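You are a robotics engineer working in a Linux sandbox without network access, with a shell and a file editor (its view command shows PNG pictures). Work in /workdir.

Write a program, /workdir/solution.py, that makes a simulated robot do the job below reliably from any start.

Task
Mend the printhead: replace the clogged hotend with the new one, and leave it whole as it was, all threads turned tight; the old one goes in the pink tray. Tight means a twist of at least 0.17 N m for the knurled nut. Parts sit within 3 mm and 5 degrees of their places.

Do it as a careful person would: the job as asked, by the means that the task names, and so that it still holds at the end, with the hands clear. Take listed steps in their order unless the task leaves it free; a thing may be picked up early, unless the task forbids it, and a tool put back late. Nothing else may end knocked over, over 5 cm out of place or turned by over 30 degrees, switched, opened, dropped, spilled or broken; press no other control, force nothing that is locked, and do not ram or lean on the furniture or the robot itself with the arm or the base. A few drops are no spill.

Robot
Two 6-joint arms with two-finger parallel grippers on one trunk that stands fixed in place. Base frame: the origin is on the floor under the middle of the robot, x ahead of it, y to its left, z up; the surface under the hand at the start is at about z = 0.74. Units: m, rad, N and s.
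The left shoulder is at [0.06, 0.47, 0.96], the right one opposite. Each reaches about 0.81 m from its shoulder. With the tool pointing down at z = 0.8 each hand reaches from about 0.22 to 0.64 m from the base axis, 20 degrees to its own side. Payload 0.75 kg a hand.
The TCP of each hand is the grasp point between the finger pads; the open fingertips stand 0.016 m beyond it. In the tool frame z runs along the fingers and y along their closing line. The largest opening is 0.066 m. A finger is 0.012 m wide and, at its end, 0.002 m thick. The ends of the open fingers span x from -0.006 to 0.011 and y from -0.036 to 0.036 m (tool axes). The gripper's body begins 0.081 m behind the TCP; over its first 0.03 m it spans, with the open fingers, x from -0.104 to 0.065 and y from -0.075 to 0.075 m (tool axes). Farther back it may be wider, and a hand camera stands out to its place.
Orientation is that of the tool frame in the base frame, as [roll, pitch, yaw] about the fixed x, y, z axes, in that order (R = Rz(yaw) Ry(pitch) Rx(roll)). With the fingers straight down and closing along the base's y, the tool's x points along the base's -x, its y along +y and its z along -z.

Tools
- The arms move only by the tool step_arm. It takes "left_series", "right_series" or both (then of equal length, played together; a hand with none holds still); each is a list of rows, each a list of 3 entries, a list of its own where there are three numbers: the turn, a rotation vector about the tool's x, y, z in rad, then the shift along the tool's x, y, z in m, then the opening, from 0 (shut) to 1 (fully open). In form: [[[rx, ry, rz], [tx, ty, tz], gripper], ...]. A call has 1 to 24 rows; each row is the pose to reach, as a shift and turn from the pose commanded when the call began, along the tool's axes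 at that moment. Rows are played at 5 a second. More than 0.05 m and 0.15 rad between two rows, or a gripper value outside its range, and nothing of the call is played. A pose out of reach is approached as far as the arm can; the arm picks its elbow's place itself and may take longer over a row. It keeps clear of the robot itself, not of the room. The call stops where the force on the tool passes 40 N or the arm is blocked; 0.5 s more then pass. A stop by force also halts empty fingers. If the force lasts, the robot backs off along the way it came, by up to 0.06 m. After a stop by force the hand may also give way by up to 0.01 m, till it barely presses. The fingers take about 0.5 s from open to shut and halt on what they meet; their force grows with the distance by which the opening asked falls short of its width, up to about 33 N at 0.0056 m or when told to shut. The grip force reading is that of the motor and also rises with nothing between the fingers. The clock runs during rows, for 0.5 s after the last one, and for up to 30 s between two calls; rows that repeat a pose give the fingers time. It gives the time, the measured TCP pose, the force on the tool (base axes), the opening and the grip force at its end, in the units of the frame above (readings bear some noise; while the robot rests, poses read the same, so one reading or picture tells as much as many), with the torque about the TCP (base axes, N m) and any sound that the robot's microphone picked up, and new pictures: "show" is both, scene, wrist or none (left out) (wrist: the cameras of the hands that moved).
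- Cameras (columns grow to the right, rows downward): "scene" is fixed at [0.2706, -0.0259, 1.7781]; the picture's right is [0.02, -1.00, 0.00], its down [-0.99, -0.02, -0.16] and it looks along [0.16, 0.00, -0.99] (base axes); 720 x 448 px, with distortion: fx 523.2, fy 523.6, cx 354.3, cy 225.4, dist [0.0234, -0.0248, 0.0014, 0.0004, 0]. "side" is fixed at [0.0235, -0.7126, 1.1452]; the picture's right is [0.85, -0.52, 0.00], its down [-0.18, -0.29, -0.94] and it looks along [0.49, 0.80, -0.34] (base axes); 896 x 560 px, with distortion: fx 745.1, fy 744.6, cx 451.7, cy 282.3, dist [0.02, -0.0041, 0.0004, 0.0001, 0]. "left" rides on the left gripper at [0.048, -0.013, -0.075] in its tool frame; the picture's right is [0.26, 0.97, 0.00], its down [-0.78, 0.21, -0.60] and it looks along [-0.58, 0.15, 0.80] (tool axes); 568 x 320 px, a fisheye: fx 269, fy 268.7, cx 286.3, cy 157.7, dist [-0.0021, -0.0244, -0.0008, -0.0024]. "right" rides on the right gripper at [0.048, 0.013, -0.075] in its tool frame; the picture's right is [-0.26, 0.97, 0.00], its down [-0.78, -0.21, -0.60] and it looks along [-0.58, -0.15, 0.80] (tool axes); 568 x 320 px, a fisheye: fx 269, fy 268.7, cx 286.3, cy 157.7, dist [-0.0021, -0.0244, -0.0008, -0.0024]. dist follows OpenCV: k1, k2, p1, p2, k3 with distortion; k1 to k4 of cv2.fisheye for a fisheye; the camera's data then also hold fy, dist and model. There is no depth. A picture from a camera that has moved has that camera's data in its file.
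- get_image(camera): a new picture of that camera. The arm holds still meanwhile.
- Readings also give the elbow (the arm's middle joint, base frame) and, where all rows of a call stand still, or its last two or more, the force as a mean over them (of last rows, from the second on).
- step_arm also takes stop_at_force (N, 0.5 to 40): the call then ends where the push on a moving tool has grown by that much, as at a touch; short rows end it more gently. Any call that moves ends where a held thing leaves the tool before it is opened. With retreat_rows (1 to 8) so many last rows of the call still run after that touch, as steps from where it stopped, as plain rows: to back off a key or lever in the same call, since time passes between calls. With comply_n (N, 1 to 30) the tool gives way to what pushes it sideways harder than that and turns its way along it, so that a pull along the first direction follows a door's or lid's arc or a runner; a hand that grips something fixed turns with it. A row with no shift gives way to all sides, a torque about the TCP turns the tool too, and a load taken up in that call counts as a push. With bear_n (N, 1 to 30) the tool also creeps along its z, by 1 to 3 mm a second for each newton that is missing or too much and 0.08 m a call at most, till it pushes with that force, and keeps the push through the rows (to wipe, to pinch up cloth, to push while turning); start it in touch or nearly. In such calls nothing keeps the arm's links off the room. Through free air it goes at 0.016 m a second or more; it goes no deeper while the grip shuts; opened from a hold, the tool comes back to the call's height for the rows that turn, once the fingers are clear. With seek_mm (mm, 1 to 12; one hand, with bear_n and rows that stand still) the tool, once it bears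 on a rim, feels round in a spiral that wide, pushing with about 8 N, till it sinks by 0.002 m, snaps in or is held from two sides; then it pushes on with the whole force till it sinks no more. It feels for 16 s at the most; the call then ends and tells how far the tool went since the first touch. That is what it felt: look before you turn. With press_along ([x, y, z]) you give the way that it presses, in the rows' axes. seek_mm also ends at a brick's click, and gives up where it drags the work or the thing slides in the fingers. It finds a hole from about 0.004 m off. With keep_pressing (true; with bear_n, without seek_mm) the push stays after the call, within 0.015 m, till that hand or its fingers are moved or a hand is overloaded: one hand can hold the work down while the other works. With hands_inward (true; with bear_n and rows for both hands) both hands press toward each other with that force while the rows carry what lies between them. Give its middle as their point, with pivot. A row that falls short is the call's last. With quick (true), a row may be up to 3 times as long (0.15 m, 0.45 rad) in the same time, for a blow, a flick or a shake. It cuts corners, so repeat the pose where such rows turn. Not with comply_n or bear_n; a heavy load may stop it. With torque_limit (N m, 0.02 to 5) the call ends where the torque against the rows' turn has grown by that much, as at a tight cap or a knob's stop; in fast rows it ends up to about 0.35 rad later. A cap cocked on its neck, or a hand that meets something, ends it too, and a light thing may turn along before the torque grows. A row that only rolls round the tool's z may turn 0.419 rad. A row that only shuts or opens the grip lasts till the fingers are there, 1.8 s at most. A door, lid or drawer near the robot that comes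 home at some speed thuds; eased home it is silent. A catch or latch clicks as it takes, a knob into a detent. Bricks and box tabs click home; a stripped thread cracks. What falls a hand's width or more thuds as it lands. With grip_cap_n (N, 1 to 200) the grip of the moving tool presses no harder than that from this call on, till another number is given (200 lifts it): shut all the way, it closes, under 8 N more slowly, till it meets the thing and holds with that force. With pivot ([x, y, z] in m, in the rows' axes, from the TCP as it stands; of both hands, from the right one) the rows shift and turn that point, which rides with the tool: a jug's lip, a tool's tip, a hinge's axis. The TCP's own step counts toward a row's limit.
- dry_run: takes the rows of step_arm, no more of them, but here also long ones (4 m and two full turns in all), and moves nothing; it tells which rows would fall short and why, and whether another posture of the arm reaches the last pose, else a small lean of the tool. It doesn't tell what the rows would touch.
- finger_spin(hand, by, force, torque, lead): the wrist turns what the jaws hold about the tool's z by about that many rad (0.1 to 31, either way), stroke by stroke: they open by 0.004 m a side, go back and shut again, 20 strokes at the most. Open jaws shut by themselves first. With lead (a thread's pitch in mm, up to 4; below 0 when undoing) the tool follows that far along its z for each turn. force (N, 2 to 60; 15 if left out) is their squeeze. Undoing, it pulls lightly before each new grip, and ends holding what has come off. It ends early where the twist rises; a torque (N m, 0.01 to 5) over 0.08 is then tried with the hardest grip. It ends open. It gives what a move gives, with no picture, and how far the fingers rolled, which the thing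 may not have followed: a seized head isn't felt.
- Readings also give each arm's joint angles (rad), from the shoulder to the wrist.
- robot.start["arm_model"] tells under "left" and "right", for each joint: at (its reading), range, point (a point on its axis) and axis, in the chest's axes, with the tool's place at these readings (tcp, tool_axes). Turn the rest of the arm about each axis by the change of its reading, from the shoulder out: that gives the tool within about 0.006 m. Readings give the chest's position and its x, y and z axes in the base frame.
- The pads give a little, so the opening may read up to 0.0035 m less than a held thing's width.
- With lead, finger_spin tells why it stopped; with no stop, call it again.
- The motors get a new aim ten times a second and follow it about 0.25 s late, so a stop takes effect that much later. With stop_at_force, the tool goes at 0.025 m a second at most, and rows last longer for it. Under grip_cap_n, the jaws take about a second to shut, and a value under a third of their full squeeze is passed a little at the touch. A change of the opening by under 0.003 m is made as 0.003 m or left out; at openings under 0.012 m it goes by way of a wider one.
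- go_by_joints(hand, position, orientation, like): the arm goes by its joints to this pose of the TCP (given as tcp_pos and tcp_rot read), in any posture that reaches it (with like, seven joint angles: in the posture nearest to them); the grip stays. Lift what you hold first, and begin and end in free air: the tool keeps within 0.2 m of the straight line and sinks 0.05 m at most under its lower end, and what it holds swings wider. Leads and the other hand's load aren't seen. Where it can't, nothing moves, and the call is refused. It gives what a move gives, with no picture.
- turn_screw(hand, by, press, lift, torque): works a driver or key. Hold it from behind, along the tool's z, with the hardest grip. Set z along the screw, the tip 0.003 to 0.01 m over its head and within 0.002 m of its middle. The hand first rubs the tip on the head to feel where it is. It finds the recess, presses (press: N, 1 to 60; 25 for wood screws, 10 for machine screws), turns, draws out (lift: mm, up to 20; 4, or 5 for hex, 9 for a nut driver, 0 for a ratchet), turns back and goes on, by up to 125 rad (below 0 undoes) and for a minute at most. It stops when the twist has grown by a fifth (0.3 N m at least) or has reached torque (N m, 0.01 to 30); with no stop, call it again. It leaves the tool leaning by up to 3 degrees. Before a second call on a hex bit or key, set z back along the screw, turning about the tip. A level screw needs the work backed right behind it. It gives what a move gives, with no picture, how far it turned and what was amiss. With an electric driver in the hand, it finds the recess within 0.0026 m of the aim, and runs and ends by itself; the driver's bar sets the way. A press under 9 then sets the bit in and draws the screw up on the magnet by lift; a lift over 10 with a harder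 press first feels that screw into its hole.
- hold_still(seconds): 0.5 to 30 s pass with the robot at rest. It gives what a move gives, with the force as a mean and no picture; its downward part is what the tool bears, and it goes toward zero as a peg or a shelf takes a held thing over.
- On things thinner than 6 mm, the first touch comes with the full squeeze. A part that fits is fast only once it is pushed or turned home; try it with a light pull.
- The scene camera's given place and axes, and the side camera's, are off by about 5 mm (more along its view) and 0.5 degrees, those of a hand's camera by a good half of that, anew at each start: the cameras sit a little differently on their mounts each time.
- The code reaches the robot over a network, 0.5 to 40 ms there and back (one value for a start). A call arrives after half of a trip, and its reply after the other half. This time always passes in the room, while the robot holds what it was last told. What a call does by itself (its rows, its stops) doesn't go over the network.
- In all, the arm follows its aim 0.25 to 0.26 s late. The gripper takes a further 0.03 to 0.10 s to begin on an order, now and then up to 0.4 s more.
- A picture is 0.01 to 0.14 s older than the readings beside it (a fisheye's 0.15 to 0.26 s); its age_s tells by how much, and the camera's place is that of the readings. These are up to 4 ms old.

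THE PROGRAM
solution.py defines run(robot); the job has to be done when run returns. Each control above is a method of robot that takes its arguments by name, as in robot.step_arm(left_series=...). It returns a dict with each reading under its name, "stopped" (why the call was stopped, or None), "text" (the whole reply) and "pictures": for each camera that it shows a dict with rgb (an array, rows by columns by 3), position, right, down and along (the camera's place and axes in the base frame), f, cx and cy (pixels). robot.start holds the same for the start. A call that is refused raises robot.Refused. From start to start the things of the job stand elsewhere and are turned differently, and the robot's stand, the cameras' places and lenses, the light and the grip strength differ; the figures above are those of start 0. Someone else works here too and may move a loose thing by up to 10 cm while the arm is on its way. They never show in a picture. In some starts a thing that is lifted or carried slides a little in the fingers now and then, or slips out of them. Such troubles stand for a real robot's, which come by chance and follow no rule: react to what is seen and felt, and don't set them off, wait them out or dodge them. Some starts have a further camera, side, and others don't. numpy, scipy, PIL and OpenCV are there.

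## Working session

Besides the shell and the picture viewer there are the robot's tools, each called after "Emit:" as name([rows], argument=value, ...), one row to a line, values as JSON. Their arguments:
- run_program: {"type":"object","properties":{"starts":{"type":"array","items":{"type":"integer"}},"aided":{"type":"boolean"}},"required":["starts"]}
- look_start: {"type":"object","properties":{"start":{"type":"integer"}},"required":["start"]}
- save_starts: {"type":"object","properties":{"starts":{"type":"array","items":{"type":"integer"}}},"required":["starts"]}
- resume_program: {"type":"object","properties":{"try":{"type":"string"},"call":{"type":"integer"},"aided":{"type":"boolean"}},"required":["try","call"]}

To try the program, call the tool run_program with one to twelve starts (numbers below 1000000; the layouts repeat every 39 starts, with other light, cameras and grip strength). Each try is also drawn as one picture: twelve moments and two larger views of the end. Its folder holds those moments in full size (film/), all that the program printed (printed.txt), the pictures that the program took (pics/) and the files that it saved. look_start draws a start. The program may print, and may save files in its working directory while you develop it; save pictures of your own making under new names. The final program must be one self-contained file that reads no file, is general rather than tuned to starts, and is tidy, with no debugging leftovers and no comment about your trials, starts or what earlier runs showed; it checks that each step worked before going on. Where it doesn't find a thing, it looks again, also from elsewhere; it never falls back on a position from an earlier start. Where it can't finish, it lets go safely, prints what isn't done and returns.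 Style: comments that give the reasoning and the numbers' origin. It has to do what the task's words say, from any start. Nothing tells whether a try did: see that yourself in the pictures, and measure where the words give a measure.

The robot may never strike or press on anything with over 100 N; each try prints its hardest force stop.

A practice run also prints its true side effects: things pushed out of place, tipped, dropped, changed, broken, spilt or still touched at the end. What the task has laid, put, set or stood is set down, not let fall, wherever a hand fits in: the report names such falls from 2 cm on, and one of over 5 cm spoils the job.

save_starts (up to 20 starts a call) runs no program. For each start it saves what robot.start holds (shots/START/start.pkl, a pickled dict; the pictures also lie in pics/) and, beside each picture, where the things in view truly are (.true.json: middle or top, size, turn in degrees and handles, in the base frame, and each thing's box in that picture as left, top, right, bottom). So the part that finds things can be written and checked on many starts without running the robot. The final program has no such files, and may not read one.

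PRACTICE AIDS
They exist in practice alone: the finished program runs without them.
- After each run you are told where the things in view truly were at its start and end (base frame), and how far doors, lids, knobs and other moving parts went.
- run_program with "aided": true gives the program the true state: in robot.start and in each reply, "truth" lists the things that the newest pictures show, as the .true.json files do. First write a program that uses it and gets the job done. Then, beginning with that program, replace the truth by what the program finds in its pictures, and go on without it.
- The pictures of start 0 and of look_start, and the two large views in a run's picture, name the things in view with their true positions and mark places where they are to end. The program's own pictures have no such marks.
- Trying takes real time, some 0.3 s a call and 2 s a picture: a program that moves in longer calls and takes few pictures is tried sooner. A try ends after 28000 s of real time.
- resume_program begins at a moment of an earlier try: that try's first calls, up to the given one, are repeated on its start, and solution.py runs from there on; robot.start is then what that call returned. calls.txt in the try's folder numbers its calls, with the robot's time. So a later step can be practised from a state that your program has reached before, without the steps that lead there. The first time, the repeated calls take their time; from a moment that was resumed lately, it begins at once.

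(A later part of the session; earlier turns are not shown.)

```bash
cd /workdir/dev; sed -n 1,330p world.py
```

```text
# ---------------------------------------------------------------- what is where

Pinch = namedtuple('Pinch', 'T width less')
Match = namedtuple('Match', 'merit share look T')


class Trouble(Exception):
    """A step didn't work out; it may be tried again."""


def lying(shift, turn):
    """Doubt (mm, rad) in the pose of a thing that lies flat."""
    return np.array([shift, shift, 0, 0, 0, turn])


def loose(shift, turn):
    return np.repeat([shift, turn], 3)


def hold(at, yaw, lean=0., off=3.3):
    """Tool pose with the fingertips at a point; their middle lies 3.3 mm off the tool's axis."""
    return pose(at) @ upright(rad(yaw)) @ pose(rv=(0, rad(lean), 0)) @ pose((-off, 0, -TIP))


def pinches(at, across, width, deep):
    """Holds from all round a closing line through a point, with the fingertips so deep past it, or 3 mm less."""
    F = pose(at) @ shortest_turn((0, 1, 0), across)
    return [Pinch(F @ pose(rv=(0, rad(a), 0)) @ flat(0, 0, deep - less - TIP, rad(b)) @ flat(-3.3, 0), width, less)
            for a, b, less in product(range(0, 360, 10), (0, 180), (0, 3))]


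class Thing:
    """A rigid thing. It lies loose, or rides with its holder: a hand, or the head."""

    def __init__(self, name, shape, seat=None, entry=0., width=0., gape=0., holds=()):
        """A part has a seat on the head, meets its guides `entry` above it, and is gripped across
        `width`, with the fingers coming open to `gape`, in one of the tool poses `holds`."""
        self.name, self.shape, self.seat, self.entry = name, shape, seat, entry
        self.width, self.gape, self.holds = width, gape, holds
        self.holder, self.local, self.lost = None, flat(0, 0, BOARD_TOP), True
        self.low, self.high = shape.corners.min(0), shape.corners.max(0)
        self.looks = [shape]            # bare metal is light or dark, as what it mirrors
        self.rests = [(np.eye(4), self.looks)]      # the ways in which it can lie, and how it may look then
        self.pinches = []               # other holds, to lay it flat after a fall
        self.period = None              # the step by which its slots or fins repeat

    @property
    def T(self):
        return self.local if self.holder is None else self.holder.T @ self.local

    @T.setter
    def T(self, T):
        self.local = T if self.holder is None else inv(self.holder.T) @ T

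    def may_rest(self, *turns, look=None):
        """Add ways to lie, given as rotation vectors in degrees."""
        for turn in turns:
            T = pose(rv=rad(turn))
            self.rests.append((raised(T, -apply(T, self.shape.corners)[:, 2].min()), [look] if look else self.looks))

    def hand_to(self, holder):
        T = self.T
        self.holder = holder
        self.T = T

    def lose(self):
        self.hand_to(None)
        self.lost = True

    def middle(self):
        return pose(apply(self.T, self.shape.centre))

    def move(self, step):
        """Shift the thing and turn it about its middle (base axes)."""
        self.T = self.middle() @ untwist(step) @ inv(self.middle()) @ self.T

    def doubt(self, shift):
        """A thing that is known to lie flat keeps its height and stays level."""
        return lying(shift, shift / 70) if abs(self.T[2, 2]) > 1 - 1e-6 else loose(.7 * shift, shift / 50)


def erring(T, error):
    """A pose, shifted and turned on the spot (base axes)."""
    E = pose(T[:3, 3] + error[:3], error[3:])
    E[:3, :3] = E[:3, :3] @ T[:3, :3]
    return E


class Eye:
    """A camera whose true pose is its read pose and an error, which its pictures reveal.

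    The error is `effect` times some unknown causes, kept in a Kalman filter. The last six of
    them are a plain shift and turn.
    """

    def __init__(self, robot, name, read, doubts):
        self.robot, self.name, self.read = robot, name, read
        self.mount, self.gain = np.eye(4), np.ones(3)
        self.causes, self.spread = np.zeros(len(doubts)), np.diag(doubts) ** 2

    effect = np.eye(6)

    @property
    def T(self):
        return erring(self.read, self.effect @ self.causes)

    @property
    def cov(self):
        return self.effect @ self.spread @ self.effect.T

    @property
    def camera(self):
        return self.T @ self.mount

    def miss(self, T, at=(0, 0, 0)):
        """What the point `at` lacks to where T puts it, and the turn that is lacking (base axes)."""
        return np.r_[apply(T, at) - apply(self.T, at), twist(T @ inv(self.T))[3:]]

    def blur(self, doubt):
        self.spread = self.spread + np.diag(np.r_[np.zeros(len(self.spread) - 6), doubt]) ** 2

    def assume(self, T):
        self.causes = self.causes + np.r_[np.zeros(len(self.causes) - 6), self.miss(T)]

    def learn(self, T, cov):
        gain = self.spread @ self.effect.T @ inv(self.cov)
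        self.causes = self.causes + gain @ self.miss(T)
        self.spread = self.spread - gain @ (self.cov - cov) @ gain.T
        self.assume(T)

    def picture(self):
        return Picture(self.robot.get_image(camera=self.name)['pictures'][self.name])


class Hand(Arm, Eye):
    """An arm with its camera, moved in the terms of what the cameras see."""

    def __init__(self, robot, side):
        Arm.__init__(self, robot, side)
        # Its causes of error: the whole room seems shifted (by the overhead camera's own error), and
        # each joint reads off by up to some degrees, most of all at the wrist.
        Eye.__init__(self, robot, side, self.read, np.r_[loose(10, .01), .01, .012, .02, .04, .03, .04, loose(1, .005)])
        self.load, self.width, self.last = None, 0., self.read.copy()
        self.find_mount(Picture(robot.start['pictures'][side]))

    def take_in(self, reply):
        Arm.take_in(self, reply)
        self.effect = self.effect_at(self.q)

    def effect_at(self, q):
        T, J = self.forward(q)
        room = np.eye(6)
        room[:3, 3:] = np.cross(np.eye(3), T[:3, 3] - AHEAD).T
        return np.hstack([room, J / loose(1, 200)[:, None], np.eye(6)])

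    def find_mount(self, pic):
        """The camera sits up to some 9 mm off its given place: the fingers in its picture tell where."""
        T = inv(pic.read) @ self.read
        backdrop = Shape([box(-900, 900, -900, 900, 200, 210, STEEL, edges=False)])
        fingers = finger_shape(round(self.opening, 1))
        edges = Edges(pic, [(fingers, T), (backdrop, T)], 0, 100)
        shifts = np.mgrid[-5:5.1, -5:5.1, -10.5:11:1.5].reshape(3, -1).T
        px = pic.project(apply(T, edges.X)[None] + shifts[:, None])
        out = 3 * np.sign(edges.after - edges.before)[:, :1] * edges.across
        contrast = np.clip((pic.colours(px + out) - pic.colours(px - out)).mean(2), 0, 50).mean(1)
        first = pose(shifts[contrast.argmax()]) @ T
        fit = Fit(pic, [(fingers, first), (backdrop, T)], {0: 5}, [([0], np.eye(4), np.diag(loose(2, .003)) ** 2)])
        note('mount', self.side, fit.share[0], (untwist(fit.steps[0]) @ first - T)[:3, 3])
        self.mount = inv(untwist(fit.steps[0]) @ first if fit.share[0] > .4 else T)

    def picture(self):
        # What the filter's causes don't explain (the gears' play, the links' give) is about a
        # millimetre and a quarter of a degree, and more after a long way.
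        way, angle = norm(twist(inv(self.last) @ self.read).reshape(2, 3), axis=1)
        swing = norm((self.last - self.read)[:3, 2])
        self.blur(loose(.6 + .008 * way + .3 * angle + 1.5 * swing, .005 + 3e-5 * way + .002 * angle + .006 * swing))
        self.last = self.read.copy()
        return Eye.picture(self)

    def as_read(self, T):
        return erring(T, -self.effect @ self.causes)

    def stretch(self, T):
        return norm(apply(self.as_read(T), self.wrist) - self.shoulder)

    def strain(self, T):
        """0 for a pose that the arm takes with ease, 1 at the limit of its reach or of a joint."""
        if self.stretch(T) > 604:
            return 2. + (self.stretch(T) - 604) / 20
        q = self.joints_for(self.as_read(T))
        room = np.minimum(q - self.limits[:, 0], self.limits[:, 1] - q).min()
        return max(0., (self.stretch(T) - REACH) / 20, 1 - (room - rad(4)) / rad(12))

    def effort(self, T):
        """The strain, and a little for a nearly straight arm, which comes to rest up to 1 cm off its aim."""
        return self.strain(T) + max(0., self.stretch(T) - EASY_REACH) / 120

    def check(self, done):
        if self.load is not None and self.opening < self.width - 4:
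            thing, self.load = self.load, None
            thing.lose()
            raise Trouble('the %s slipped out of the fingers' % thing.name)
        if not done:
            raise Trouble('the %s arm was stopped: %s' % (self.side, self.reply['stopped'] or 'out of reach'))

    def go(self, T, opening=None, step=30., free=True):
        """In a straight line; `free` is false where the hand may meet something."""
        if self.stretch(T) > 610:
            raise Trouble('a place is out of the %s arm\'s reach' % self.side)
        goal = erring(T, -self.effect_at(self.joints_for(self.as_read(T))) @ self.causes)
        self.check(self.follow(self.path(goal, step), opening, free))

    def settle(self, T, within, at=(0, 0, TIP), height=2., tries=4):
        """Creep till the point `at` is so many mm from its aim, sideways and in height.

        After so many tries, twice that is good enough.
        """
        weights = np.array([1, 1, within / height, .2, .2, .25])
        for slack in [1] * tries + [2] * 3:
            miss = self.miss(T, at) / slack
            if norm(miss * loose(1, 200) * weights) < 1.3 * within + .3 and norm(miss[:2]) < within:
                return
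            self.check(self.nudge(miss * slack, self.read[:3, :3] @ np.asarray(at, float), weights))

    def feel(self, about, radius):
        """Lead the fingertips round a spiral, about a point so far beside them.

        Only the wrist's joints turn for this: the shoulder and the elbow would stick and jump.
        """
        wrist = apply(self.command, self.wrist)
        lever = apply(self.command, (0, 0, TIP)) - wrist
        shares = np.r_[np.linspace(0, 1, 21), 0]
        shifts = [np.r_[about + radius * s * np.array([np.cos(6 * np.pi * s), np.sin(6 * np.pi * s)]), 0] for s in shares]
        self.check(self.send([pose(wrist, np.cross(lever, shift) / (lever @ lever)) @ pose(-wrist) @ self.command for shift in shifts]))

    def press(self, force, at=(3.3, 0, TIP)):
        """Push down with the fingertips (below 0: pull up; 0: let the joints rest)."""
        self.check(self.push((0, 0, -force), at))

    def set_fingers(self, opening):
        self.check(self.send([self.command], opening))

    def take(self, thing, width, fixed=False):
        """Shut the fingers on a thing; unless it is fixed, it rides with the hand from now on."""
        before = self.opening
        self.set_fingers(0)
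        # The pads give, so the opening may read up to 3.5 mm less than the width.
        if not width - 4 < self.opening < width + 4.5:
            closed = self.opening
            self.set_fingers(before)
            thing.lose()
            raise Trouble('the fingers closed to %.0f mm on the %s' % (closed, thing.name))
        self.load, self.width = thing, self.opening
        if not fixed:
            thing.hand_to(self)

    def release(self, opening):
        if self.load.holder is self:
            self.load.hand_to(None)
        self.load = None
        self.set_fingers(opening)


def tint(colours):
    """Hue (two numbers) and brightness against the bare board's; glare and shade leave the hue alone."""
    a, b = np.sqrt(colours + 10), np.sqrt(np.array(GREY_BLUE) + 10.)
    hue = (unit(a) - unit(b)) @ np.array([[5, -5, 0], [3, 3, -6.]]).T
    return np.dstack([hue, 2.5 * np.log(norm(a, axis=-1) / norm(b))])


def softened(tints):
    """Strong tints scaled down, so that a thing's pale parts count nearly as much as its bold ones."""
    return tints / np.sqrt(1 + np.sum(tints ** 2, 2, keepdims=True) / .5 ** 2)


class World:
    """The things of the job, kept up to date by fitting their shapes to the pictures."""

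    def __init__(self, robot):
        self.left, self.right = Hand(robot, 'left'), Hand(robot, 'right')
        # The board's place in the overhead camera's picture is the reference for all else, so
        # that only this camera's height and tilt are in doubt.
        self.overhead = Eye(robot, 'scene', Picture(robot.start['pictures']['scene']).read, np.array([.1, .1, 6, .003, .003, 1e-4]))
        self.board, self.tray = Thing('board', board_shape()), Thing('tray', tray_shape())
        self.head = Thing('printhead', head_shape())
        self.cover = Thing('cover', cover_shape(), flat(0, 0, 29), 6.7, 42.6, 60,
                           [hold((0, 0, 33.5), a, lean) for lean in (0, 15, -15) for a in (180, 0)])
        self.cover.period = (7.5, 0, 0)
        self.cover.may_rest((90, 0, 0), look=fallen_cover_shape(False))
        self.cover.may_rest((180, 0, 0), look=fallen_cover_shape(True))
        self.cover.pinches = [p for i, j in product(SIDES, SIDES) for p in pinches((56.5 * i, 13 * j, 13), (1, 0, 0), 9.5, 4)]
        self.duct = Thing('fan duct', duct_shape(), flat(0, -43, 44), 12.3, 29.6, 42,
                          [hold((0, 0, 7.5), a, lean) for lean in (0, 15, -15) for a in (180, 0)])
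        self.duct.may_rest((102, 0, 0), (180, 0, 0))
        self.duct.pinches = pinches((0, 0, 8), (0, 0, 1), 16, 0) + [p for i in SIDES for p in pinches((22 * i, 0, 2.4), (0, 1, 0), 34.4, 5)]
        self.bar = Thing('clamp bar', bar_shape(), flat(0, 0, 44), 20, 18, 32,
                         [hold((0, 0, 3 + abs(lean) / 15), a, lean) for lean in (0, 15, -15) for a in (180, 0)])
        self.bar.may_rest((90, 0, 0))
        self.bar.pinches = pinches((0, 0, 4.5), (0, 0, 1), 9, 1) + pinches((0, 0, 4.5), (0, 1, 0), 18, 1)
        # A nut is held on the tool's axis, to be turned about it.
        round_holds = [hold((0, 0, 4.5), a, off=0) for a in range(0, 360, 30)]
        self.nuts = [Thing(name, nut_shape(BRASS, KNURL), flat(34 * i, 0, 53), 11, 24.4, 35, round_holds)
                     for name, i in zip(('left nut', 'right nut'), SIDES)]
        for nut in self.nuts:
            nut.looks += [nut_shape(OCHRE, OCHRE), nut_shape(BRONZE, BRONZE)]
            # It can also rest on the edges of boss and rim; upside down, `see_way_up` tells it apart.
            nut.may_rest((90, 0, 0), (51, 0, 0))
            nut.pinches = [p for across in ring(0, 0, 1, 24)[:12] for p in pinches((0, 0, 9.5), np.r_[across, 0], 24.4, 3)]
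        # The fingertips stay above the pocket's rim, and the open fingers just fit between the studs.
        by_heatsink = (flat(0, 0, 28), 5.3, 21.8, 32, [hold((0, -4, 8), a, lean) for lean in (0, 15, -15, 28, -28) for a in (90, 270)])
        goo = [rod(1, -34, 4.5, 14.4, 14.6, GOO, edges=False)]
        self.old = Thing('clogged hotend', hotend_shape(SOOT, CHAR, SOOT, SOOT, goo), *by_heatsink)
        self.new = Thing('new hotend', hotend_shape(SILVER, DARK, BLUE, BRASS), *by_heatsink)
        self.new.looks.append(hotend_shape(SLATE, BLACK, BLUE, BRASS))
        for hotend in (self.old, self.new):
            hotend.period = (0, 3.46, 0)
            hotend.may_rest((0, 90, 0))
            # Across the heatsink's ends, the fingertips have to stay short of the throat.
            hotend.pinches = pinches((0, 0, 8), (0, 1, 0), 26, -5) + pinches((0, -4, 8), (1, 0, 0), 21.8, 2)
        self.parts = [self.cover, self.duct, *self.nuts, self.bar, self.old]
        for part in self.parts:
            part.holder, part.local, part.lost = self.head, part.seat, False
        self.things = [self.board, self.tray, self.head, self.new] + self.parts

    def placed(self):
        return [t for t in self.things if not t.lost and not (t.holder is self.head and self.head.lost)]

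    def scene(self, eye, things):
```

```bash
cd /workdir/dev; sed -n 331,630p world.py
```

```text
        view = inv(eye.camera)
        hands = [(finger_shape(round(h.opening, 1)), view @ h.T) for h in (self.left, self.right)]
        return [(t.shape, view @ t.T) for t in things] + hands

    def picture(self, eye):
        """A new picture, with its brightness and colour cast evened out on the bare board."""
        pic = eye.picture()
        px = np.mgrid[10:pic.w:12, 10:pic.h:12].reshape(2, -1).T
        px = px[pic.inside(px)]
        bare = (cast(self.scene(eye, self.placed()), pic.rays(px))[1] == GREY_BLUE).all(1)
        seen = pic.colours(px[None])[0][bare]
        seen = seen[(norm(unit(seen + 1) - unit(np.array(GREY_BLUE)), axis=1) < .09) & (seen[:, 1] > 85)]
        if len(seen) > 25:
            eye.gain = GREY_BLUE / np.median(seen, 0)
        pic.smooth *= eye.gain.astype(np.float32)
        return pic

    def fit(self, eye, pic, doubts, camera=True):
        """Fit things, each within its doubt, to a picture, and the camera's pose with them."""
        things, view = self.placed(), inv(eye.camera)
        cov = eye.cov * camera
        tracked, motions = {}, []
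        for thing, doubt in doubts.items():
            F = view @ thing.middle()
            spread = doubt[0] ** 2 + (doubt[5] * thing.shape.radius / 2) ** 2
            if thing.holder is not eye:
                spread += cov[0, 0] + cov[3, 3] * norm((eye.T - thing.middle())[:3, 3]) ** 2
            tracked[things.index(thing)] = 4 * np.sqrt(spread) * pic.f[0] / norm(F[:3, 3])
            motions.append(([i for i, t in enumerate(things) if thing in (t, t.holder)], F, np.diag(doubt ** 2)))
        motions.append(([i for i, t in enumerate(things) if t.holder is not eye], view @ pose(eye.T[:3, 3]), cov))
        return Fit(pic, self.scene(eye, things), tracked, motions)

    def fit_looks(self, eye, pic, doubts, wanted):
        """A fit, with each of the wanted things in the look that suits the picture best."""
        best = self.fit(eye, pic, doubts)
        for i, thing in enumerate(doubts):
            for look in [look for look in thing.looks if look is not thing.shape]:
                if thing in wanted and best.share[i] < .7 and len(thing.looks) > 1:
                    before, thing.shape = thing.shape, look
                    fit = self.fit(eye, pic, doubts)
                    best, thing.shape = (fit, look) if fit.share[i] > best.share[i] + .05 else (best, before)
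        return best

    def observe(self, eye, pic, doubts, wanted=()):
        """Update the camera, and the things of which enough edges are there; gives those things."""
        fit, belief = self.fit_looks(eye, pic, doubts, wanted), (eye.causes, eye.spread)
        # A right fit finds some three in four edges, a wrong one a third. Then things are farther
        # off than was thought: try with more doubt, and from where the colours fall into place.
        for by_colours in (False, True):
            poor = fit.whole < .58 or any(share < .5 for t, share in zip(doubts, fit.share) if t in wanted)
            if poor and eye is not self.overhead:
                eye.blur(loose(5, .03))
                if by_colours:
                    self.line_up(eye, pic)
                other = self.fit(eye, pic, {t: doubt * (4 if t in wanted else 1) for t, doubt in doubts.items()})
                # A fit that gains the head but loses the board only shows that the head has been moved.
                i = list(doubts).index(self.board)
                if other.merit > 1.08 * fit.merit + 15 and (fit.share[i] < .6 or fit.count[i] < 150 or other.share[i] > .25):
                    fit, belief = other, (eye.causes, eye.spread)
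        eye.causes, eye.spread = belief
        seen = [t for t, share, count in zip(doubts, fit.share, fit.count) if share >= .42 and count >= 25]
        for thing, step in zip(doubts, fit.steps):
            if thing in seen:
                thing.move(step)
        if any(t.holder is not eye for t in seen):
            about = pose(eye.T[:3, 3])
            eye.learn(about @ inv(untwist(fit.steps[-1])) @ inv(about) @ eye.T, fit.cov)
        for thing in wanted:
            if thing in seen:
                self.look_closer(eye, pic, thing)
        return seen

    def hue_agrees(self, eye, pic, thing):
        """Whether the picture shows at least a quarter of the thing's hue where that is strong."""
        things = self.placed()
        px = pic.project(apply(inv(eye.camera) @ thing.T, thing.shape.corners))
        px = np.mgrid[0:1:16j, 0:1:16j].reshape(2, -1).T * np.ptp(px, axis=0) + px.min(0)
        px = px[pic.inside(px)]
        if not len(px):
            return False
        _, colour, index = cast(self.scene(eye, things), pic.rays(px))
        want, seen = tint(np.nan_to_num(colour)[None])[0, :, :2], tint(pic.colours(px[None]))[0]
        telling = norm(want, axis=1) > .5
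        if thing is self.cover:
            # Over the board's label, white is no sign of it.
            telling = (cast(self.scene(eye, [self.board]), pic.rays(px))[1] != WHITE).any(1)
        telling &= index == things.index(thing)
        if telling.sum() < 6:
            return False
        shown = np.sum(seen[:, :2] * want, 1)[telling] / np.sum(want ** 2, 1)[telling]
        if thing is self.cover:
            # Its faint hue lies between the board's (0) and that of the palest wood (2), unless glare bleaches it.
            return np.mean(((shown > .4) | (seen[telling, 2] > .3)) & (shown < 1.7)) > .45
        return np.median(shown) > .25

    def look_closer(self, eye, pic, thing):
        """Tell a fitted pose from those with nearly the same edges."""
        if thing.period and thing.shape in thing.looks:
            self.count_slots(eye, pic, thing)
        elif thing in self.nuts and thing.holder is None and eye is not self.overhead:
            self.see_way_up(eye, pic, thing)

    def see_way_up(self, eye, pic, nut):
        """A nut's top is smooth, but upside down the boss's edge glints in that place.

        Along a radius, the slope of the log brightness varies by 0.08 at most on the top, and else by 0.14 or more.
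        """
        over = pose((0, 0, 15), (np.pi, 0, 0))
        T = nut.T @ over if tilt_of(nut.T) > np.pi / 2 else nut.T
        X = apply(inv(eye.camera) @ T, [np.c_[ring(0, 0, r, 24), np.full(24, 15)] for r in np.arange(5, 9.6, .5)])
        depth = cast(self.scene(eye, [t for t in self.placed() if t is not nut]), unit(X.reshape(-1, 3)))[0]
        shown = ((depth.reshape(X.shape[:2]) > norm(X, axis=2) - 2) & pic.inside(pic.project(X))).all(0)
        if tilt_of(T) < rad(30) and shown.mean() > .7:
            slope = np.diff(np.log(pic.colours(pic.project(X[:, shown])).mean(2) + 10), axis=0)
            before, nut.T = nut.T, T @ over if np.ptp(slope, axis=0).mean() > .11 else T
            note('rough', np.ptp(slope, axis=0).mean())
            if before[2, 2] * nut.T[2, 2] < 0:
                nut.move(self.fit(eye, pic, {nut: nut.doubt(3)}, False).steps[0])

    def count_slots(self, eye, pic, thing):
        """A fit may have locked on to the next slot or fin: move on while that leaves fewer edges unfound."""
        def share(T):
            scene, index = self.scene(eye, self.placed()), self.placed().index(thing)
            scene[index] = thing.shape, inv(eye.camera) @ T
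            weight = Edges(pic, scene, index).search(scene[index][1], 2)[1]
            return np.sum(weight > .2) / (len(weight) + 20)
        for _ in range(3):
            poses = [thing.T @ pose(np.multiply(thing.period, k)) for k in (0, -1, 1)]
            best = np.argmax([share(T) + .015 * (T is poses[0]) for T in poses])
            if not best:
                return
            note('slot', thing.name, best)
            thing.T = poses[best]
            thing.move(self.fit(eye, pic, {thing: thing.doubt(1)}, False).steps[0])

    def line_up(self, eye, pic):
        """Shift and turn the camera's pose till the colours about the head fall roughly where the picture has them."""
        at = self.head.T[:3, 3]
        px = np.mgrid[4:pic.w:7, 4:pic.h:7].reshape(2, -1).T
        rays, scene = pic.rays(px[pic.inside(px)]), self.scene(eye, [t for t in self.placed() if t.holder is not eye])
        depth, colour, _ = cast(scene[:-2], rays)
        X = apply(eye.camera, rays * np.minimum(depth, 9999)[:, None])
        near = norm(X - at, axis=1) < 125
        if near.sum() < 50:
            return
        X, want = X[near], tint(colour[near][None])
        hidden = np.zeros((pic.h, pic.w), np.uint8)
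        shape, T = scene[-2 if eye is self.left else -1]
        for solid in shape.solids:
            if apply(T, solid.corners)[:, 2].min() > -30:
                cv2.fillConvexPoly(hidden, cv2.convexHull(pic.project(apply(T, solid.corners)).astype(np.int32)), 1)
        moves = [pose(at) @ flat(x, y, 0, rad(a)) @ pose(-at) for x, y, a in product(range(-44, 45, 4), range(-44, 45, 4), (-6, -2, 2, 6))]
        camera = eye.camera
        px = np.array([pic.project(apply(inv(D @ camera), X)) for D in moves])
        valid = pic.inside(px) & (cv2.remap(hidden, *px.astype(np.float32).transpose(2, 0, 1), cv2.INTER_NEAREST) == 0)
        wrong = np.minimum(np.sum((tint(pic.colours(px)) - want) ** 2, 2), .5)
        eye.assume(moves[np.argmin((np.sum(wrong * valid, 1) + 5) / (valid.sum(1) + 10))] @ eye.T)

    def guesses(self, eye, pic, thing, look, rest, near, radius, floor):
        """Likely poses of a thing in its rest pose `rest` about a place, by its colours as seen from above."""
        riders = [t for t in self.things if t.holder is thing]
        model = [(look, rest)] + [(t.shape, rest @ t.local) for t in riders]
        middle = apply(rest, thing.shape.centre)
        cell = max(thing.shape.radius / 30, radius / 170, 1.)
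        n = int(thing.shape.radius / cell) + 5
        above = pose((middle[0], middle[1], 1500), (np.pi, 0, 0))
        grid = np.mgrid[-n:n + 1, -n:n + 1].T.reshape(-1, 2) * (cell, -cell)
        rays = unit(np.c_[grid, np.full(len(grid), 1500.)])
        depth, colour, _ = cast([(s, inv(above) @ T) for s, T in model], rays)
        solid = np.isfinite(depth).reshape(2 * n + 1, -1)
        height = np.where(solid, (1500 - depth * rays[:, 2]).reshape(solid.shape), 0)
        colour = np.where(solid[..., None], colour.reshape(solid.shape + (3,)), GREY_BLUE)
        # The cover's faces range from bright to shaded, so it is told by its faint hue.
        stress = np.array((2, 2, .3) if thing is self.cover else 1)
        pattern = softened(stress * tint(cv2.GaussianBlur(colour.astype(np.float32), (0, 0), 1.5)))
        level = np.where(cv2.dilate(solid.astype(np.uint8), np.ones((9, 9))), np.round(height / 22), -1)

        m = int(radius / cell) + n
        xy = np.mgrid[-m:m + 1, -m:m + 1].T * cell + near[:2]
        known = self.scene(eye, [t for t in self.placed() if t is not thing and t not in riders])
        yaws = np.arange(0, 1 if thing in self.nuts and rest is thing.rests[0][0] else 360, 15)
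        misfit = np.zeros((len(yaws),) + xy.shape[:2], np.float32)
        for layer in (level == k for k in np.unique(level[level >= 0])):
            # The picture, drawn on the level of this layer. Known things count as bare board where
            # they hide that level, or look as they should.
            X = apply(inv(eye.camera), np.dstack([xy, np.full(xy.shape[:2], BOARD_TOP + floor + height[layer].mean())]))
            px, coarse = pic.project(X), X[1::3, 1::3]
            depth, behind, _ = cast(known, unit(coarse.reshape(-1, 3)))
            usual = tint(np.where(np.isfinite(behind), behind, GREY_BLUE).reshape(coarse.shape))
            hides = depth.reshape(coarse.shape[:2]) < norm(coarse, axis=2)
            # In a bright picture, the table has the cover's hue.
            hides |= (behind == WOOD).all(1).reshape(hides.shape) & (thing is self.cover)
            usual = cv2.resize(np.dstack([usual, hides]), X.shape[:2], interpolation=cv2.INTER_NEAREST)
            seen = tint(cv2.GaussianBlur(pic.colours(px), (0, 0), 1.2))
            blind = (usual[..., 3] > 0) | ~pic.inside(px) | (norm(seen - usual[..., :3], axis=2) < .5 * norm(usual[..., :3], axis=2))
            # The hand and the head cast soft shadows: take the board's local brightness out.
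            bare, shade = ~blind & (norm(seen[..., :2], axis=2) < .25), 0
            for bound in (.8, .2, .12):
                weight = (bare & (np.abs(seen[..., 2] - shade) < bound)).astype(np.float32)
                sums = cv2.GaussianBlur(np.dstack([weight * seen[..., 2], weight]).astype(np.float32), (0, 0), 10 / cell)
                shade = sums[..., 0] / (sums[..., 1] + .01)
            seen[..., 2] -= shade
            seen = softened(stress * seen) * ~blind[..., None]
            seen = np.dstack([-2 * seen, np.sum(seen ** 2, 2)]).astype(np.float32)
            kernels = (np.dstack([pattern, np.ones(solid.shape)]) * layer[..., None]).astype(np.float32)
            for i, yaw in enumerate(yaws):
                turned = cv2.warpAffine(kernels, cv2.getRotationMatrix2D((n, n), -float(yaw), 1), solid.shape)
                misfit[i] += sum(cv2.filter2D(seen[..., c], -1, turned[..., c]) for c in range(4))
        # 0 for a perfect match, 1 for the bare board.
        misfit = 1 + misfit / np.sum(pattern ** 2)
        allowed = norm(xy - near[:2], axis=2) < radius
        if not self.board.lost:
            # On the head, or on and about the board; the leaflet behind it shows the parts too.
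            ground, size = (self.head, (75, 85)) if floor else (self.board, (370, 140) if thing is self.cover else (420, 190))
            allowed &= (np.abs(apply(inv(ground.T), np.dstack([xy, xy[..., 0] * 0]))[..., :2]) < size).all(2)
        misfit[:, ~allowed] = 9
        # A heatsink looks lighter or darker than the board, as one sees between its fins or not.
        # So the colours tell where a hotend is, but every turn about that place has to be tried.
        # For the others, it is the places about the best one.
        slack, most, apart = (.7, 24, np.inf) if thing in (self.old, self.new) else (.25, 16 if thing is self.cover else 5, 14)
        found, bound = [], misfit.min() + slack * (misfit.min() < .9)
        while misfit.min() < bound and len(found) < most:
            i, row, column = np.unravel_index(misfit.argmin(), misfit.shape)
            found.append(flat(*xy[row, column], BOARD_TOP + floor, rad(yaws[i])) @ flat(*-middle[:2]) @ rest)
            misfit[i, norm(xy - xy[row, column], axis=2) < apart] = 9
        return found

    def search(self, eye, pic, thing, near, radius, share=.45):
        """Find a lost thing that lies somewhere about a place: guess by colours, decide by edges."""
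        before, close = thing.T, thing.seat is not None and eye is not self.overhead
        others = [t for t in self.placed() if t.seat is not None and t is not thing] * close
        thing.lost = False

        def fitted(look, T, doubt):
            thing.shape, thing.T = look, T
            fit = self.fit(eye, pic, {thing: doubt}, False)
            thing.move(fit.steps[0])
            valid = (fit.count[0] >= 25 and all(norm((t.middle() - thing.middle())[:3, 3]) > 8 for t in others)
                     and self.hue_agrees(eye, pic, thing))
            # That it has turned over takes more evidence, and a pose that cuts into the head is likely
            # to have borrowed the head's edges.
            cuts = close and self.head.shape.distance(apply(inv(self.head.T) @ thing.T, thing.shape.points[::5])).min() < -6
            found = fit.share[0] * (1 if tilt_of(thing.T) < rad(40) else .85) * (.8 if cuts else 1)
            return Match(fit.count[0] * found ** 2 * valid, found, look, thing.T)

        def best(matches):
            return max(matches, key=lambda match: match.merit, default=Match(0, 0, thing.shape, before))
        guises = [(look, rest) for rest, looks in thing.rests for look in looks]
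        starts, floors = [], [0]
        if close and norm(near[:2] - self.head.T[:2, 3]) < 110:
            # It may have fallen back onto its guides, or onto the head's block or the parts on it.
            starts = [(look, self.head.T @ raised(thing.seat, z) @ rest) for (look, rest), z in product(guises, np.linspace(0, thing.entry, 3))]
            floors = [0, 8, 28, 48]
        for (look, rest), floor in product(guises, floors):
            starts += [(look, T) for T in self.guesses(eye, pic, thing, look, rest, near, radius, floor)]
        matches = sorted((fitted(*start, lying(max(4, thing.shape.radius / 9) if close else 10, .12)) for start in starts), key=lambda match: -match.merit)
        result = best(matches)
        if close and matches:
            # It may lean on something. For a part that was set down level, that has to fit clearly
            # better, and most of all for a nut, whose round outline says little of its tilt.
            free = np.array([4, 4, 4, .15, .15, .12])
            leaning = best(fitted(match.look, match.T, free) for match in matches[:4])
            about = pose(apply(leaning.T, thing.shape.centre))
            leans = [about @ pose((0, 0, 3), .3 * np.array([np.cos(a), np.sin(a), 0])) @ inv(about) for a in rad(np.arange(0, 360, 60))]
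            leaning = best([leaning] + [fitted(leaning.look, D @ leaning.T, free) for D in leans])
            sunk = BOARD_TOP - apply(leaning.T, thing.shape.corners)[:, 2].min()
            if sunk > 1:
                sight = (leaning.T - eye.camera)[:3, 3]
                leaning = fitted(leaning.look, pose(sight / sight[2] * sunk) @ leaning.T, free * (.3, .3, 0, .2, .2, .2))
            if leaning.merit > (.9 if thing is self.new else 2.2 if thing in self.nuts else 1.2) * result.merit:
                result = leaning
        if not result.merit or result.share < share:
            thing.T, thing.lost = before, True
            return False
        thing.shape, thing.T = result.look, result.T
        self.look_closer(eye, pic, thing)
        # What looks the same from both ends is taken to have turned the least.
        if thing in (self.cover, self.duct, self.bar, *self.nuts) and abs(yaw_of(inv(before) @ thing.T)) > np.pi / 2:
            thing.T = thing.T @ flat(0, 0, 0, np.pi) if tilt_of(thing.T) < 1 else thing.T
        note('found', thing.name, result.share, [g[0] for g in guises].index(thing.shape), twist(inv(self.board.T) @ thing.T))
        return True

    def clearance(self, T, opening, obstacles):
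        """The least gap between a gripper at T and obstacles, given as (shape, pose)."""
        gaps = []
        for shape in (finger_shape(opening), GRIPPER_BODY):
            corners = apply(T, shape.corners)
            # The leaflet stands behind the board, 45 mm or more from its edge.
            gaps.append(195 - apply(inv(self.board.T), corners)[:, 1].max())
            # The robot keeps off its own base plate, which lies before the table's edge.
            gaps.append((corners[:, ::2] - (190, 830)).max(1).min())
            for other, place in obstacles:
                gaps.append(other.distance(apply(inv(place), corners)).min())
                gaps.append(shape.distance(apply(inv(T) @ place, other.points[::3])).min())
        return min(gaps)

    def obstacles(self, *but):
        return [(t.shape, t.T) for t in self.placed() if t not in but]
```

```bash
cd /workdir/dev; cat ksim2.py; cat x_drop.py; cat dbg.py; cat chk.py
```

```text
# kinematic check of all planned moves, with perfect perception: ksim.py "layouts" parity [verbose]
import sys;args=sys.argv[1:];sys.argv[0]='x'
exec(open('/workdir/dev/t3.py').read())
V=len(args)>2;OUT=[];k6=np.array([1,1,1,57.3,57.3,57.3]);np.set_printoptions(precision=0)
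def note(*a):
    if a[0] in ('place','meeting','stance','!!') and (V or a[0]=='!!' or (a[-1] if a[0]=='stance' else a[-2])>(1 if a[0]=='stance' else 22)):
        OUT.append(' '.join('%.1f'%x if isinstance(x,float) else str(x*k6) if isinstance(x,np.ndarray) else str(x) for x in a))
WORST={}
def worst(key,v,bad):
    if v<bad and v<WORST.get((STEP,key),1e9):WORST[STEP,key]=v
def play_rows(s,rows,**k):
    global CALLS;CALLS+=1;c=s.command
    for x in rows:
        T=c@untwist(x);q=s.solve(T,s.q);worst(s.side+' miss',-norm(twist(inv(T)@s.forward(q)[0])*loose(1,200)),-1)
        worst(s.side+' jump',-deg(np.abs(q-s.q)[:5].max()),-16);s.q=q;s.read=T
        room=np.minimum(q-s.limits[:,0],s.limits[:,1]-q);worst(s.side+' limit%d'%room.argmin(),deg(room.min()),6)
        worst(s.side+' stretch',600-s.stretch(T),0)
        if norm(x[:5])>1e-6:
            o=JOB.right if s is JOB.left else JOB.left;op=round(s.opening if s.load or not s.grip else s.grip*WIDEST)
            for t in JOB.placed():
                if t.holder is s or norm((t.T-T)[:2,3])>t.shape.radius+170 or T[2,3]>960:continue
                if t is not s.load and t is not TARGET[0]:worst('%s hits %s'%(s.side,t.name),JOB.clearance(T,op,[(t.shape,t.T)]),0)
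                if s.load and s.load.holder is s and t is not JOB.board and norm(JOB.off_seat(s.load)[:2])>3:worst('load hits '+t.name,t.shape.distance(apply(inv(t.T)@s.load.T,s.load.shape.points[::5])).min(),2)
            if norm((o.T-T)[:3,3])<350:worst('hands',JOB.clearance(T,op,[(finger_shape(round(o.opening)),o.T),(GRIPPER_BODY,o.T)]),6)
    s.command=T.copy();s.effect=s.effect_at(s.q);s.reply=dict(stopped=None,text='');s.torque=-.4*bool(JOB.tight);s.force=np.array([0,0,40.])
    if not s.load:s.opening=max(s.grip*WIDEST,0)
    return 'torque_limit' not in k
Arm.play_rows=play_rows;TARGET=[None]
def push(s,force,at):s.sounds+=['heard: snap'];return True
Arm.push=push
def take(s,thing,width,fixed=False):
    s.grip=0;s.opening=s.width=width;s.load=thing
    if not fixed:thing.hand_to(s)
Hand.take=take
_ap=Job.approach
def ap(s,hand,thing,*a):TARGET[0]=thing;return _ap(s,hand,thing,*a)
Job.approach=ap
Job.look=lambda s,hand,doubts=():s.placed()
def search(s,eye,pic,thing,near,radius,share=0):
    thing.lost=False
    if tilt_of(thing.T)>.5 and tilt_of(thing.T)<1.3:thing.T=flat(*thing.T[:2,3],BOARD_TOP,yaw_of(thing.T))
    return True
Job.search=search;Job.pic=None
_t=Job.tighten
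def tg(s,f):s.tight=1;r=_t(s,f);s.tight=0;return r
Job.tighten=tg;Job.tight=0;Hand.find_mount=lambda s,p:None

def fall(th):
    t=deg(tilt_of(th.T));up=th.T[2,:3];n=th.name;ax=unit(np.cross((0,0,1),up))
    if 'nut' in n:e=0 if t<40 else 51 if t<70 else 90 if t<115 else 180
    elif n=='cover':e=0 if t<40 else 90 if t<122 else 180
    elif n=='fan duct':e=(0 if t<77 else 180) if abs(up[0])>abs(up[1]) else 0 if t<68 else 102 if t<125 else 180
    elif n=='clamp bar':e=0 if t<61 else 90
    else:e=0 if t<52 else 90
    if abs(e-t)>.01:
        R=th.T@pose(rv=-ax*rad(e-t));th.T=raised(R,BOARD_TOP-apply(R,th.shape.corners)[:,2].min());SEQ.append('%.0f>%d'%(t,e))
def search(s,eye,pic,thing,near,radius,share=0):thing.lost=False;fall(thing);return True
Job.search=search;rng=np.random.default_rng(int(args[1]))
KINDS=[('nuts',r) for r in (90,51,180)]+[('cover',90),('cover',180),('duct',102),('duct',180),('bar',90),('new',-1),('old',-1)]
for k,n in enumerate(list(eval(args[0]))[int(args[1])::2]):
  for kind,r in KINDS:
    ROB=Fake(n);JOB=W=Job(ROB);H=truehead(n);WORST.clear();OUT.clear();CALLS=0;t0=time.time();SEQ=[]
    for h in (W.left,W.right):h.sag=h.sag*0;h.play=h.play*0;h.follow=(lambda f:lambda path,opening=None,free=True,**k:f(path,opening,False,**k))(h.follow)
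    for t,T in ((W.board,H),(W.head,H),(W.tray,H@flat(270,-80))):t.T=T;t.lost=False
    W.first_place=W.work_place=H;STEP=0;W.rest(W.left);W.rest(W.right);th=getattr(W,kind);th=th[0] if kind=='nuts' else th
    for t in (W.cover,W.duct):t.lose()
    R=pose(rv=(0,np.pi/2,0) if r<0 else (rad(r),0,0));R=pose(-apply(R,th.shape.centre)*(1,1,0)-(0,0,apply(R,th.shape.corners)[:,2].min()))@R
    while True:
        xy=rng.uniform((-260,-120),(-40,120));th.holder=None;th.lost=False;th.T=H@flat(*xy,0,rng.uniform(0,6.28))@R
        if min(o.shape.distance(apply(inv(o.T)@th.T,th.shape.points)+(0,0,.5)).min() for o in (W.head,W.board))>.2:break
    try:W.reach_for(W.left,th);res='ok'
    except Trouble as e:res='TROUBLE %s'%e
    if res!='ok' or len(SEQ)>1+(r==180) or WORST or V:print(n,kind,r,xy,res,SEQ,'%.0fs'%(time.time()-t0),'|',' ; '.join(OUT),'|',' ; '.join('%s %.0f'%(k[1],v) for k,v in WORST.items()),flush=True)
RNG=None;DROPS=None
_follow=Hand.follow
def follow(s,path,opening=None,free=True,**k):
    global RNG,DROPS
    if RNG is None:
        RNG=np.random.default_rng(zlib.crc32(ROB.start['pictures']['scene']['rgb'].tobytes())+SEED)
        DROPS=[[str(n),RNG.integers(0,SKIP if n!='new hotend' else 1)] for n in RNG.choice(KINDS,NDROP,replace=False)];print('DROPS',DROPS)
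    t=s.load
    if t is not None and t.holder is s and free and norm((s.forward(path[-1])[0]-s.read)[:2,3])>60:
        for d in DROPS:
            if d[0]==t.name:
                d[1]-=1
                if d[1]==-1:
                    m=int(len(path)*RNG.uniform(0,EARLY))
                    if m:_follow(s,path[:m],None,False)
                    print('DROP',ROB.n,t.name,twist(inv(JOB.head.T)@t.T)[:3]);s.send([s.command],min(66,s.opening+8));s.send([s.command],0);return False
    return _follow(s,path,opening,free,**k)
Hand.follow=follow
_find=Job.find;FAILS=0
def find(s,hand,thing):
    global FAILS
    if ROB.n-N0>300 or FAILS>1:print('TOO LONG');raise SystemExit
    FAILS+=1
    try:_find(s,hand,thing);FAILS-=1
    finally:
        n={'cover':'head cover'}.get(thing.name,'knurled nut' if 'nut' in thing.name else thing.name)
        c=[t for t in ROB.truth or [] if t['name']==n]
        if c:
            t=min(c,key=lambda t:norm(np.array(t['centre'])*1e3-thing.middle()[:3,3]));print('   FIND',ROB.n,thing.name,'tilt %.0f true %d'%(deg(tilt_of(thing.T)),t['tilt']),'off',thing.middle()[:3,3]-np.array(t['centre'])*1e3,'at',apply(inv(s.head.T),thing.middle()[:3,3]).round())
Job.find=find
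_attempt=Job.attempt
def attempt(s,step):
    global N0;N0=ROB.n;return _attempt(s,step)
Job.attempt=attempt
KINDS=['cover','fan duct','left nut','right nut','clamp bar','clogged hotend','new hotend'];NDROP=2;SEED=0;SKIP=2;EARLY=.7


# ---- development wrapper
import pickle, traceback, sys, glob, time, zlib
np.set_printoptions(precision=1, suppress=True, linewidth=200)
class Rec:
    def __init__(s, robot):
        s.r = robot; s.start = robot.start; s.Refused = robot.Refused; s.n = 0; s.truth = None
    def __getattr__(s, name):
        if name.startswith('__'): raise AttributeError(name)
        def f(**k):
            d = getattr(s.r, name)(**k); s.n += 1
            if name == 'get_image': s.truth = d.get('truth'); s.pic = d['pictures']
            else: s.t = d['t']
            ex = [l for l in d['text'].split('\n') if not l.startswith(('left_', 'right_', 't:', 'chest', 'left joints', 'right joints', 'taken'))]
            if ex and name != 'get_image': print('   [%d]' % s.n, ' | '.join(ex))
            return d
        return f
ROB = None; VIEWS = []
import builtins
LOG = []
def print(*a, **k):
    LOG.append(' '.join(str(x) for x in a))
    with open('log.txt', 'a') as f: f.write(LOG[-1] + '\n')
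def note(*a):
    print('  %d' % ROB.n, *[('%.2f' % x if isinstance(x, (float, np.floating)) else x * ([1, 1, 1, 57.3, 57.3, 57.3] if len(x) == 6 and np.abs(x[3:]).max() < 3.2 and not (x is a[-1] and a[0] in ('down', 'over')) and not (x is a[-2] and a[0] == 'over') else 1) if isinstance(x, np.ndarray) else x) for x in a])
_fit = World.fit
def fit(s, eye, pic, doubts, camera=True):
    f = _fit(s, eye, pic, doubts, camera); k = [1, 1, 1, 57.3, 57.3, 57.3]
    if camera:
        print('    %d %s' % (ROB.n, eye.name[0]), *['%s %.2f/%d%s' % (SHORT[t.name], sh, n, ' %s' % (x * k) if norm(x * k) > 1.5 else '') for t, sh, n, x in zip(doubts, f.share, f.count, f.steps) if n or doubts[t][0] not in (.7, 2, 1.5, 0)], '| cam %.1f %.1f w %.2f m %.0f' % (norm(f.steps[-1][:3]), 57.3 * norm(f.steps[-1][3:]), f.whole, f.merit))
    return f
SHORT = {'board': 'brd', 'tray': 'tray', 'printhead': 'head', 'new hotend': 'new', 'clogged hotend': 'old', 'cover': 'cov', 'fan duct': 'duct', 'clamp bar': 'bar', 'left nut': 'nL', 'right nut': 'nR'}
World.fit = fit
_pic = World.picture
def picture(s, eye):
    flush(s)
    pic = _pic(s, eye); s._last = (ROB.n, eye, ROB.pic[eye.name], eye.gain.copy(), eye.read.copy(), {t.name: t.T for t in s.placed()}, eye.camera)
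    return pic
def flush(s):
    l = s.__dict__.pop('_last', None)
    if l:
        n, eye, d, gain, read, before, cam0 = l; d = dict(d); d['rgb'] = cv2.imencode('.jpg', d['rgb'], [1, 93])[1]
        VIEWS.append(dict(n=n, eye=eye.name, pic=d, gain=gain, camera=eye.camera, things={t.name: t.T for t in s.placed()}, before=before, cam0=cam0,
                          hands=[(h.opening, h.T) for h in (s.left, s.right)], truth=ROB.truth, mount=eye.mount, cov=eye.cov, read=read, q=getattr(eye, 'q', None), holders={t.name: getattr(t.holder, 'name', None) for t in s.placed()}))
World.picture = picture
_rows = Arm.play_rows
def play_rows(s, rows, **k):
    flush(JOB); return _rows(s, rows, **k)
Arm.play_rows = play_rows
_settle = Hand.settle
def settle(s, T, within, at=(0, 0, TIP), **k):
    n = ROB.n; m = s.miss(T, at); _settle(s, T, within, at, **k)
    if ROB.n > n: note('settle', ROB.n - n, m, s.miss(T, at))
Hand.settle = settle
def freeze(job):
    ids = {id(o): k for k, o in [('L', job.left), ('R', job.right), ('O', job.overhead)] + [(t.name, t) for t in job.things]}
    ok = (np.ndarray, list, float, int, bool, type(None), dict, np.floating, np.bool_)
    fz = lambda o, keys=None: {k: ('ref', ids[id(v)]) if id(v) in ids else v for k, v in o.__dict__.items() if (id(v) in ids or isinstance(v, ok)) and (keys is None or k in keys) and k not in ('_last', 'things', 'parts', 'nuts')}
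    return dict(job=fz(job), **{k: fz(o) for k, o in [('L', job.left), ('R', job.right), ('O', job.overhead)]}, **{t.name: fz(t, STATE) for t in job.things})
STATE = ('holder', 'local', 'lost')
def thaw(job, st):
    obj = dict(job=job, L=job.left, R=job.right, O=job.overhead, **{t.name: t for t in job.things})
    for k, d in st.items():
        for a, v in d.items(): setattr(obj[k], a, obj[v[1]] if isinstance(v, tuple) else v)
def compare(job):
    if not ROB.truth: return
    b = [t for t in ROB.truth if t['name'] == 'printhead']
    if not b: return
    H = flat(*np.array(b[0]['centre'][:2]) * 1e3, 749, rad(b[0]['yaw'])) @ flat(0, -5)
    items = ['%s %s %.0f/%.0f' % (t['name'], apply(inv(H), np.array(t['centre']) * 1e3), t['yaw'] - b[0]['yaw'], t['tilt']) for t in ROB.truth if 'centre' in t and t['name'] not in ('printhead', 'print head leaflet')]
    print('   truth', '; '.join(i for i in items if i not in SAID)); SAID.update(items)
SAID = set()
def run(robot):
    global ROB, JOB
    ROB = Rec(robot); first = 0
    if RESUME:
        ROB.n, first, st, ROB.start = pickle.load(open('/workdir/runs/%03d_start%d/state%02d.pkl' % RESUME, 'rb'))
    JOB = job = Job(ROB)
    if RESUME: thaw(job, st)
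    start = {k: v for k, v in ROB.start.items()}
    try:
        if EXPERIMENT: return EXPERIMENT(job)
        for i, (what, step) in list(enumerate(job.steps()))[first:]:
            flush(job); pickle.dump((ROB.n, i, freeze(job), start), open('state%02d.pkl' % i, 'wb'))
            print('== %d call %d t %.0f cpu %.0f: %s' % (i, ROB.n, getattr(ROB, 't', 0) if 't' in ROB.__dict__ else 0, time.process_time(), what))
            (job.attempt(step) if hasattr(job, 'attempt') else step()); compare(job)
            if i == LAST: flush(job); pickle.dump((ROB.n, i + 1, freeze(job), start), open("state%02d.pkl" % (i + 1), "wb")); break
        print('== finished call %d t %.0f cpu %.0f' % (ROB.n, ROB.t, time.process_time()))
    except Exception:
        print(traceback.format_exc())
        if hasattr(job, 'give_up'): job.give_up()
    finally:
        flush(job); pickle.dump(VIEWS, open('views.pkl', 'wb')); builtins.print((['-'] + [l for l in LOG if l.startswith('== ')])[-1], '|', LOG[-1][-200:] if not LOG[-1].startswith('==') else '', '| troubles', sum('!!' in l for l in LOG))
VERBOSE = True; RESUME = None; LAST = 99; EXPERIMENT = None
import sys,glob,pickle,numpy as np
def chk(f):
    V=pickle.load(open(f+'/views.pkl','rb'));V=[v for v in V if v['truth']]
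    if not V:return 'no truth'
    def head(tr):
        b=[t for t in tr if t['name']=='printhead'][0];a=np.radians(b['yaw']);R=np.array([[np.cos(a),-np.sin(a),0],[np.sin(a),np.cos(a),0],[0,0,1]])
        return np.r_[np.array(b['centre'][:2])*1e3,749]+R@[0,-5,0],R,b['yaw']
    last={}
    for v in V:
        if not any(t['name']=='printhead' for t in v['truth']):continue
        p,R,y=head(v['truth'])
        for t in v['truth']:
            if 'centre' not in t:continue
            c=R.T@(np.array(t['centre'])*1e3-p);n=t['name']
            if n=='knurled nut':n+='L' if c[0]<0 else 'R'
            last[n]=(c,t['yaw']-y,t['tilt'],v['n'])
        hp,hy=p,y
    p0,_,y0=head(V[0]['truth']);bad=[]
    want={'head cover':((0,0,53),180),'fan duct':((0,-43,52),180),'clamp bar':((0,0,48.5),180),'knurled nutL':((-34,0,60.5),0),'knurled nutR':((34,0,60.5),0),'new hotend':((0,-18,36),360)}
    worst=0
    for n,(c,per) in want.items():
        if n not in last:bad.append(n+' unseen');continue
        d=last[n][0]-c;a=(last[n][1]+per/2)%per-per/2 if per else 0;t=last[n][2];t=min(t,180-t) if n in('new hotend','clamp bar') else t
        worst=max(worst,np.linalg.norm(d))
        if np.linalg.norm(d)>2.8 or abs(a)>4 or t>4 or abs(d[2])>1.3:bad.append('%s %s %.0f/%.0f'%(n,d.round(1),a,last[n][2]))
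        elif last[n][2]>90:bad.append('(%s flipped)'%n)
    d=last['clogged hotend'][0]-last['scrap tray'][0]
    if np.abs(d[:2]).max()>45 or d[2]>9:bad.append('old %s'%d.round())
    if np.linalg.norm(hp-p0)>20:bad.append('head moved %.0f'%np.linalg.norm(hp-p0))
    L=open(f+'/log.txt').read()
    return '%s worst %.1f troubles %d slips %d %s'%('ok ' if not [b for b in bad if b[0]!='('] and '== finished' in L else 'BAD',worst,L.count('!!'),L.count('slipped')-L.count('DROP '),'; '.join(bad))
for r in sys.argv[1:]:
    for f in sorted(glob.glob('/workdir/runs/%03d_*'%int(r))):print(f[14:],chk(f))
```

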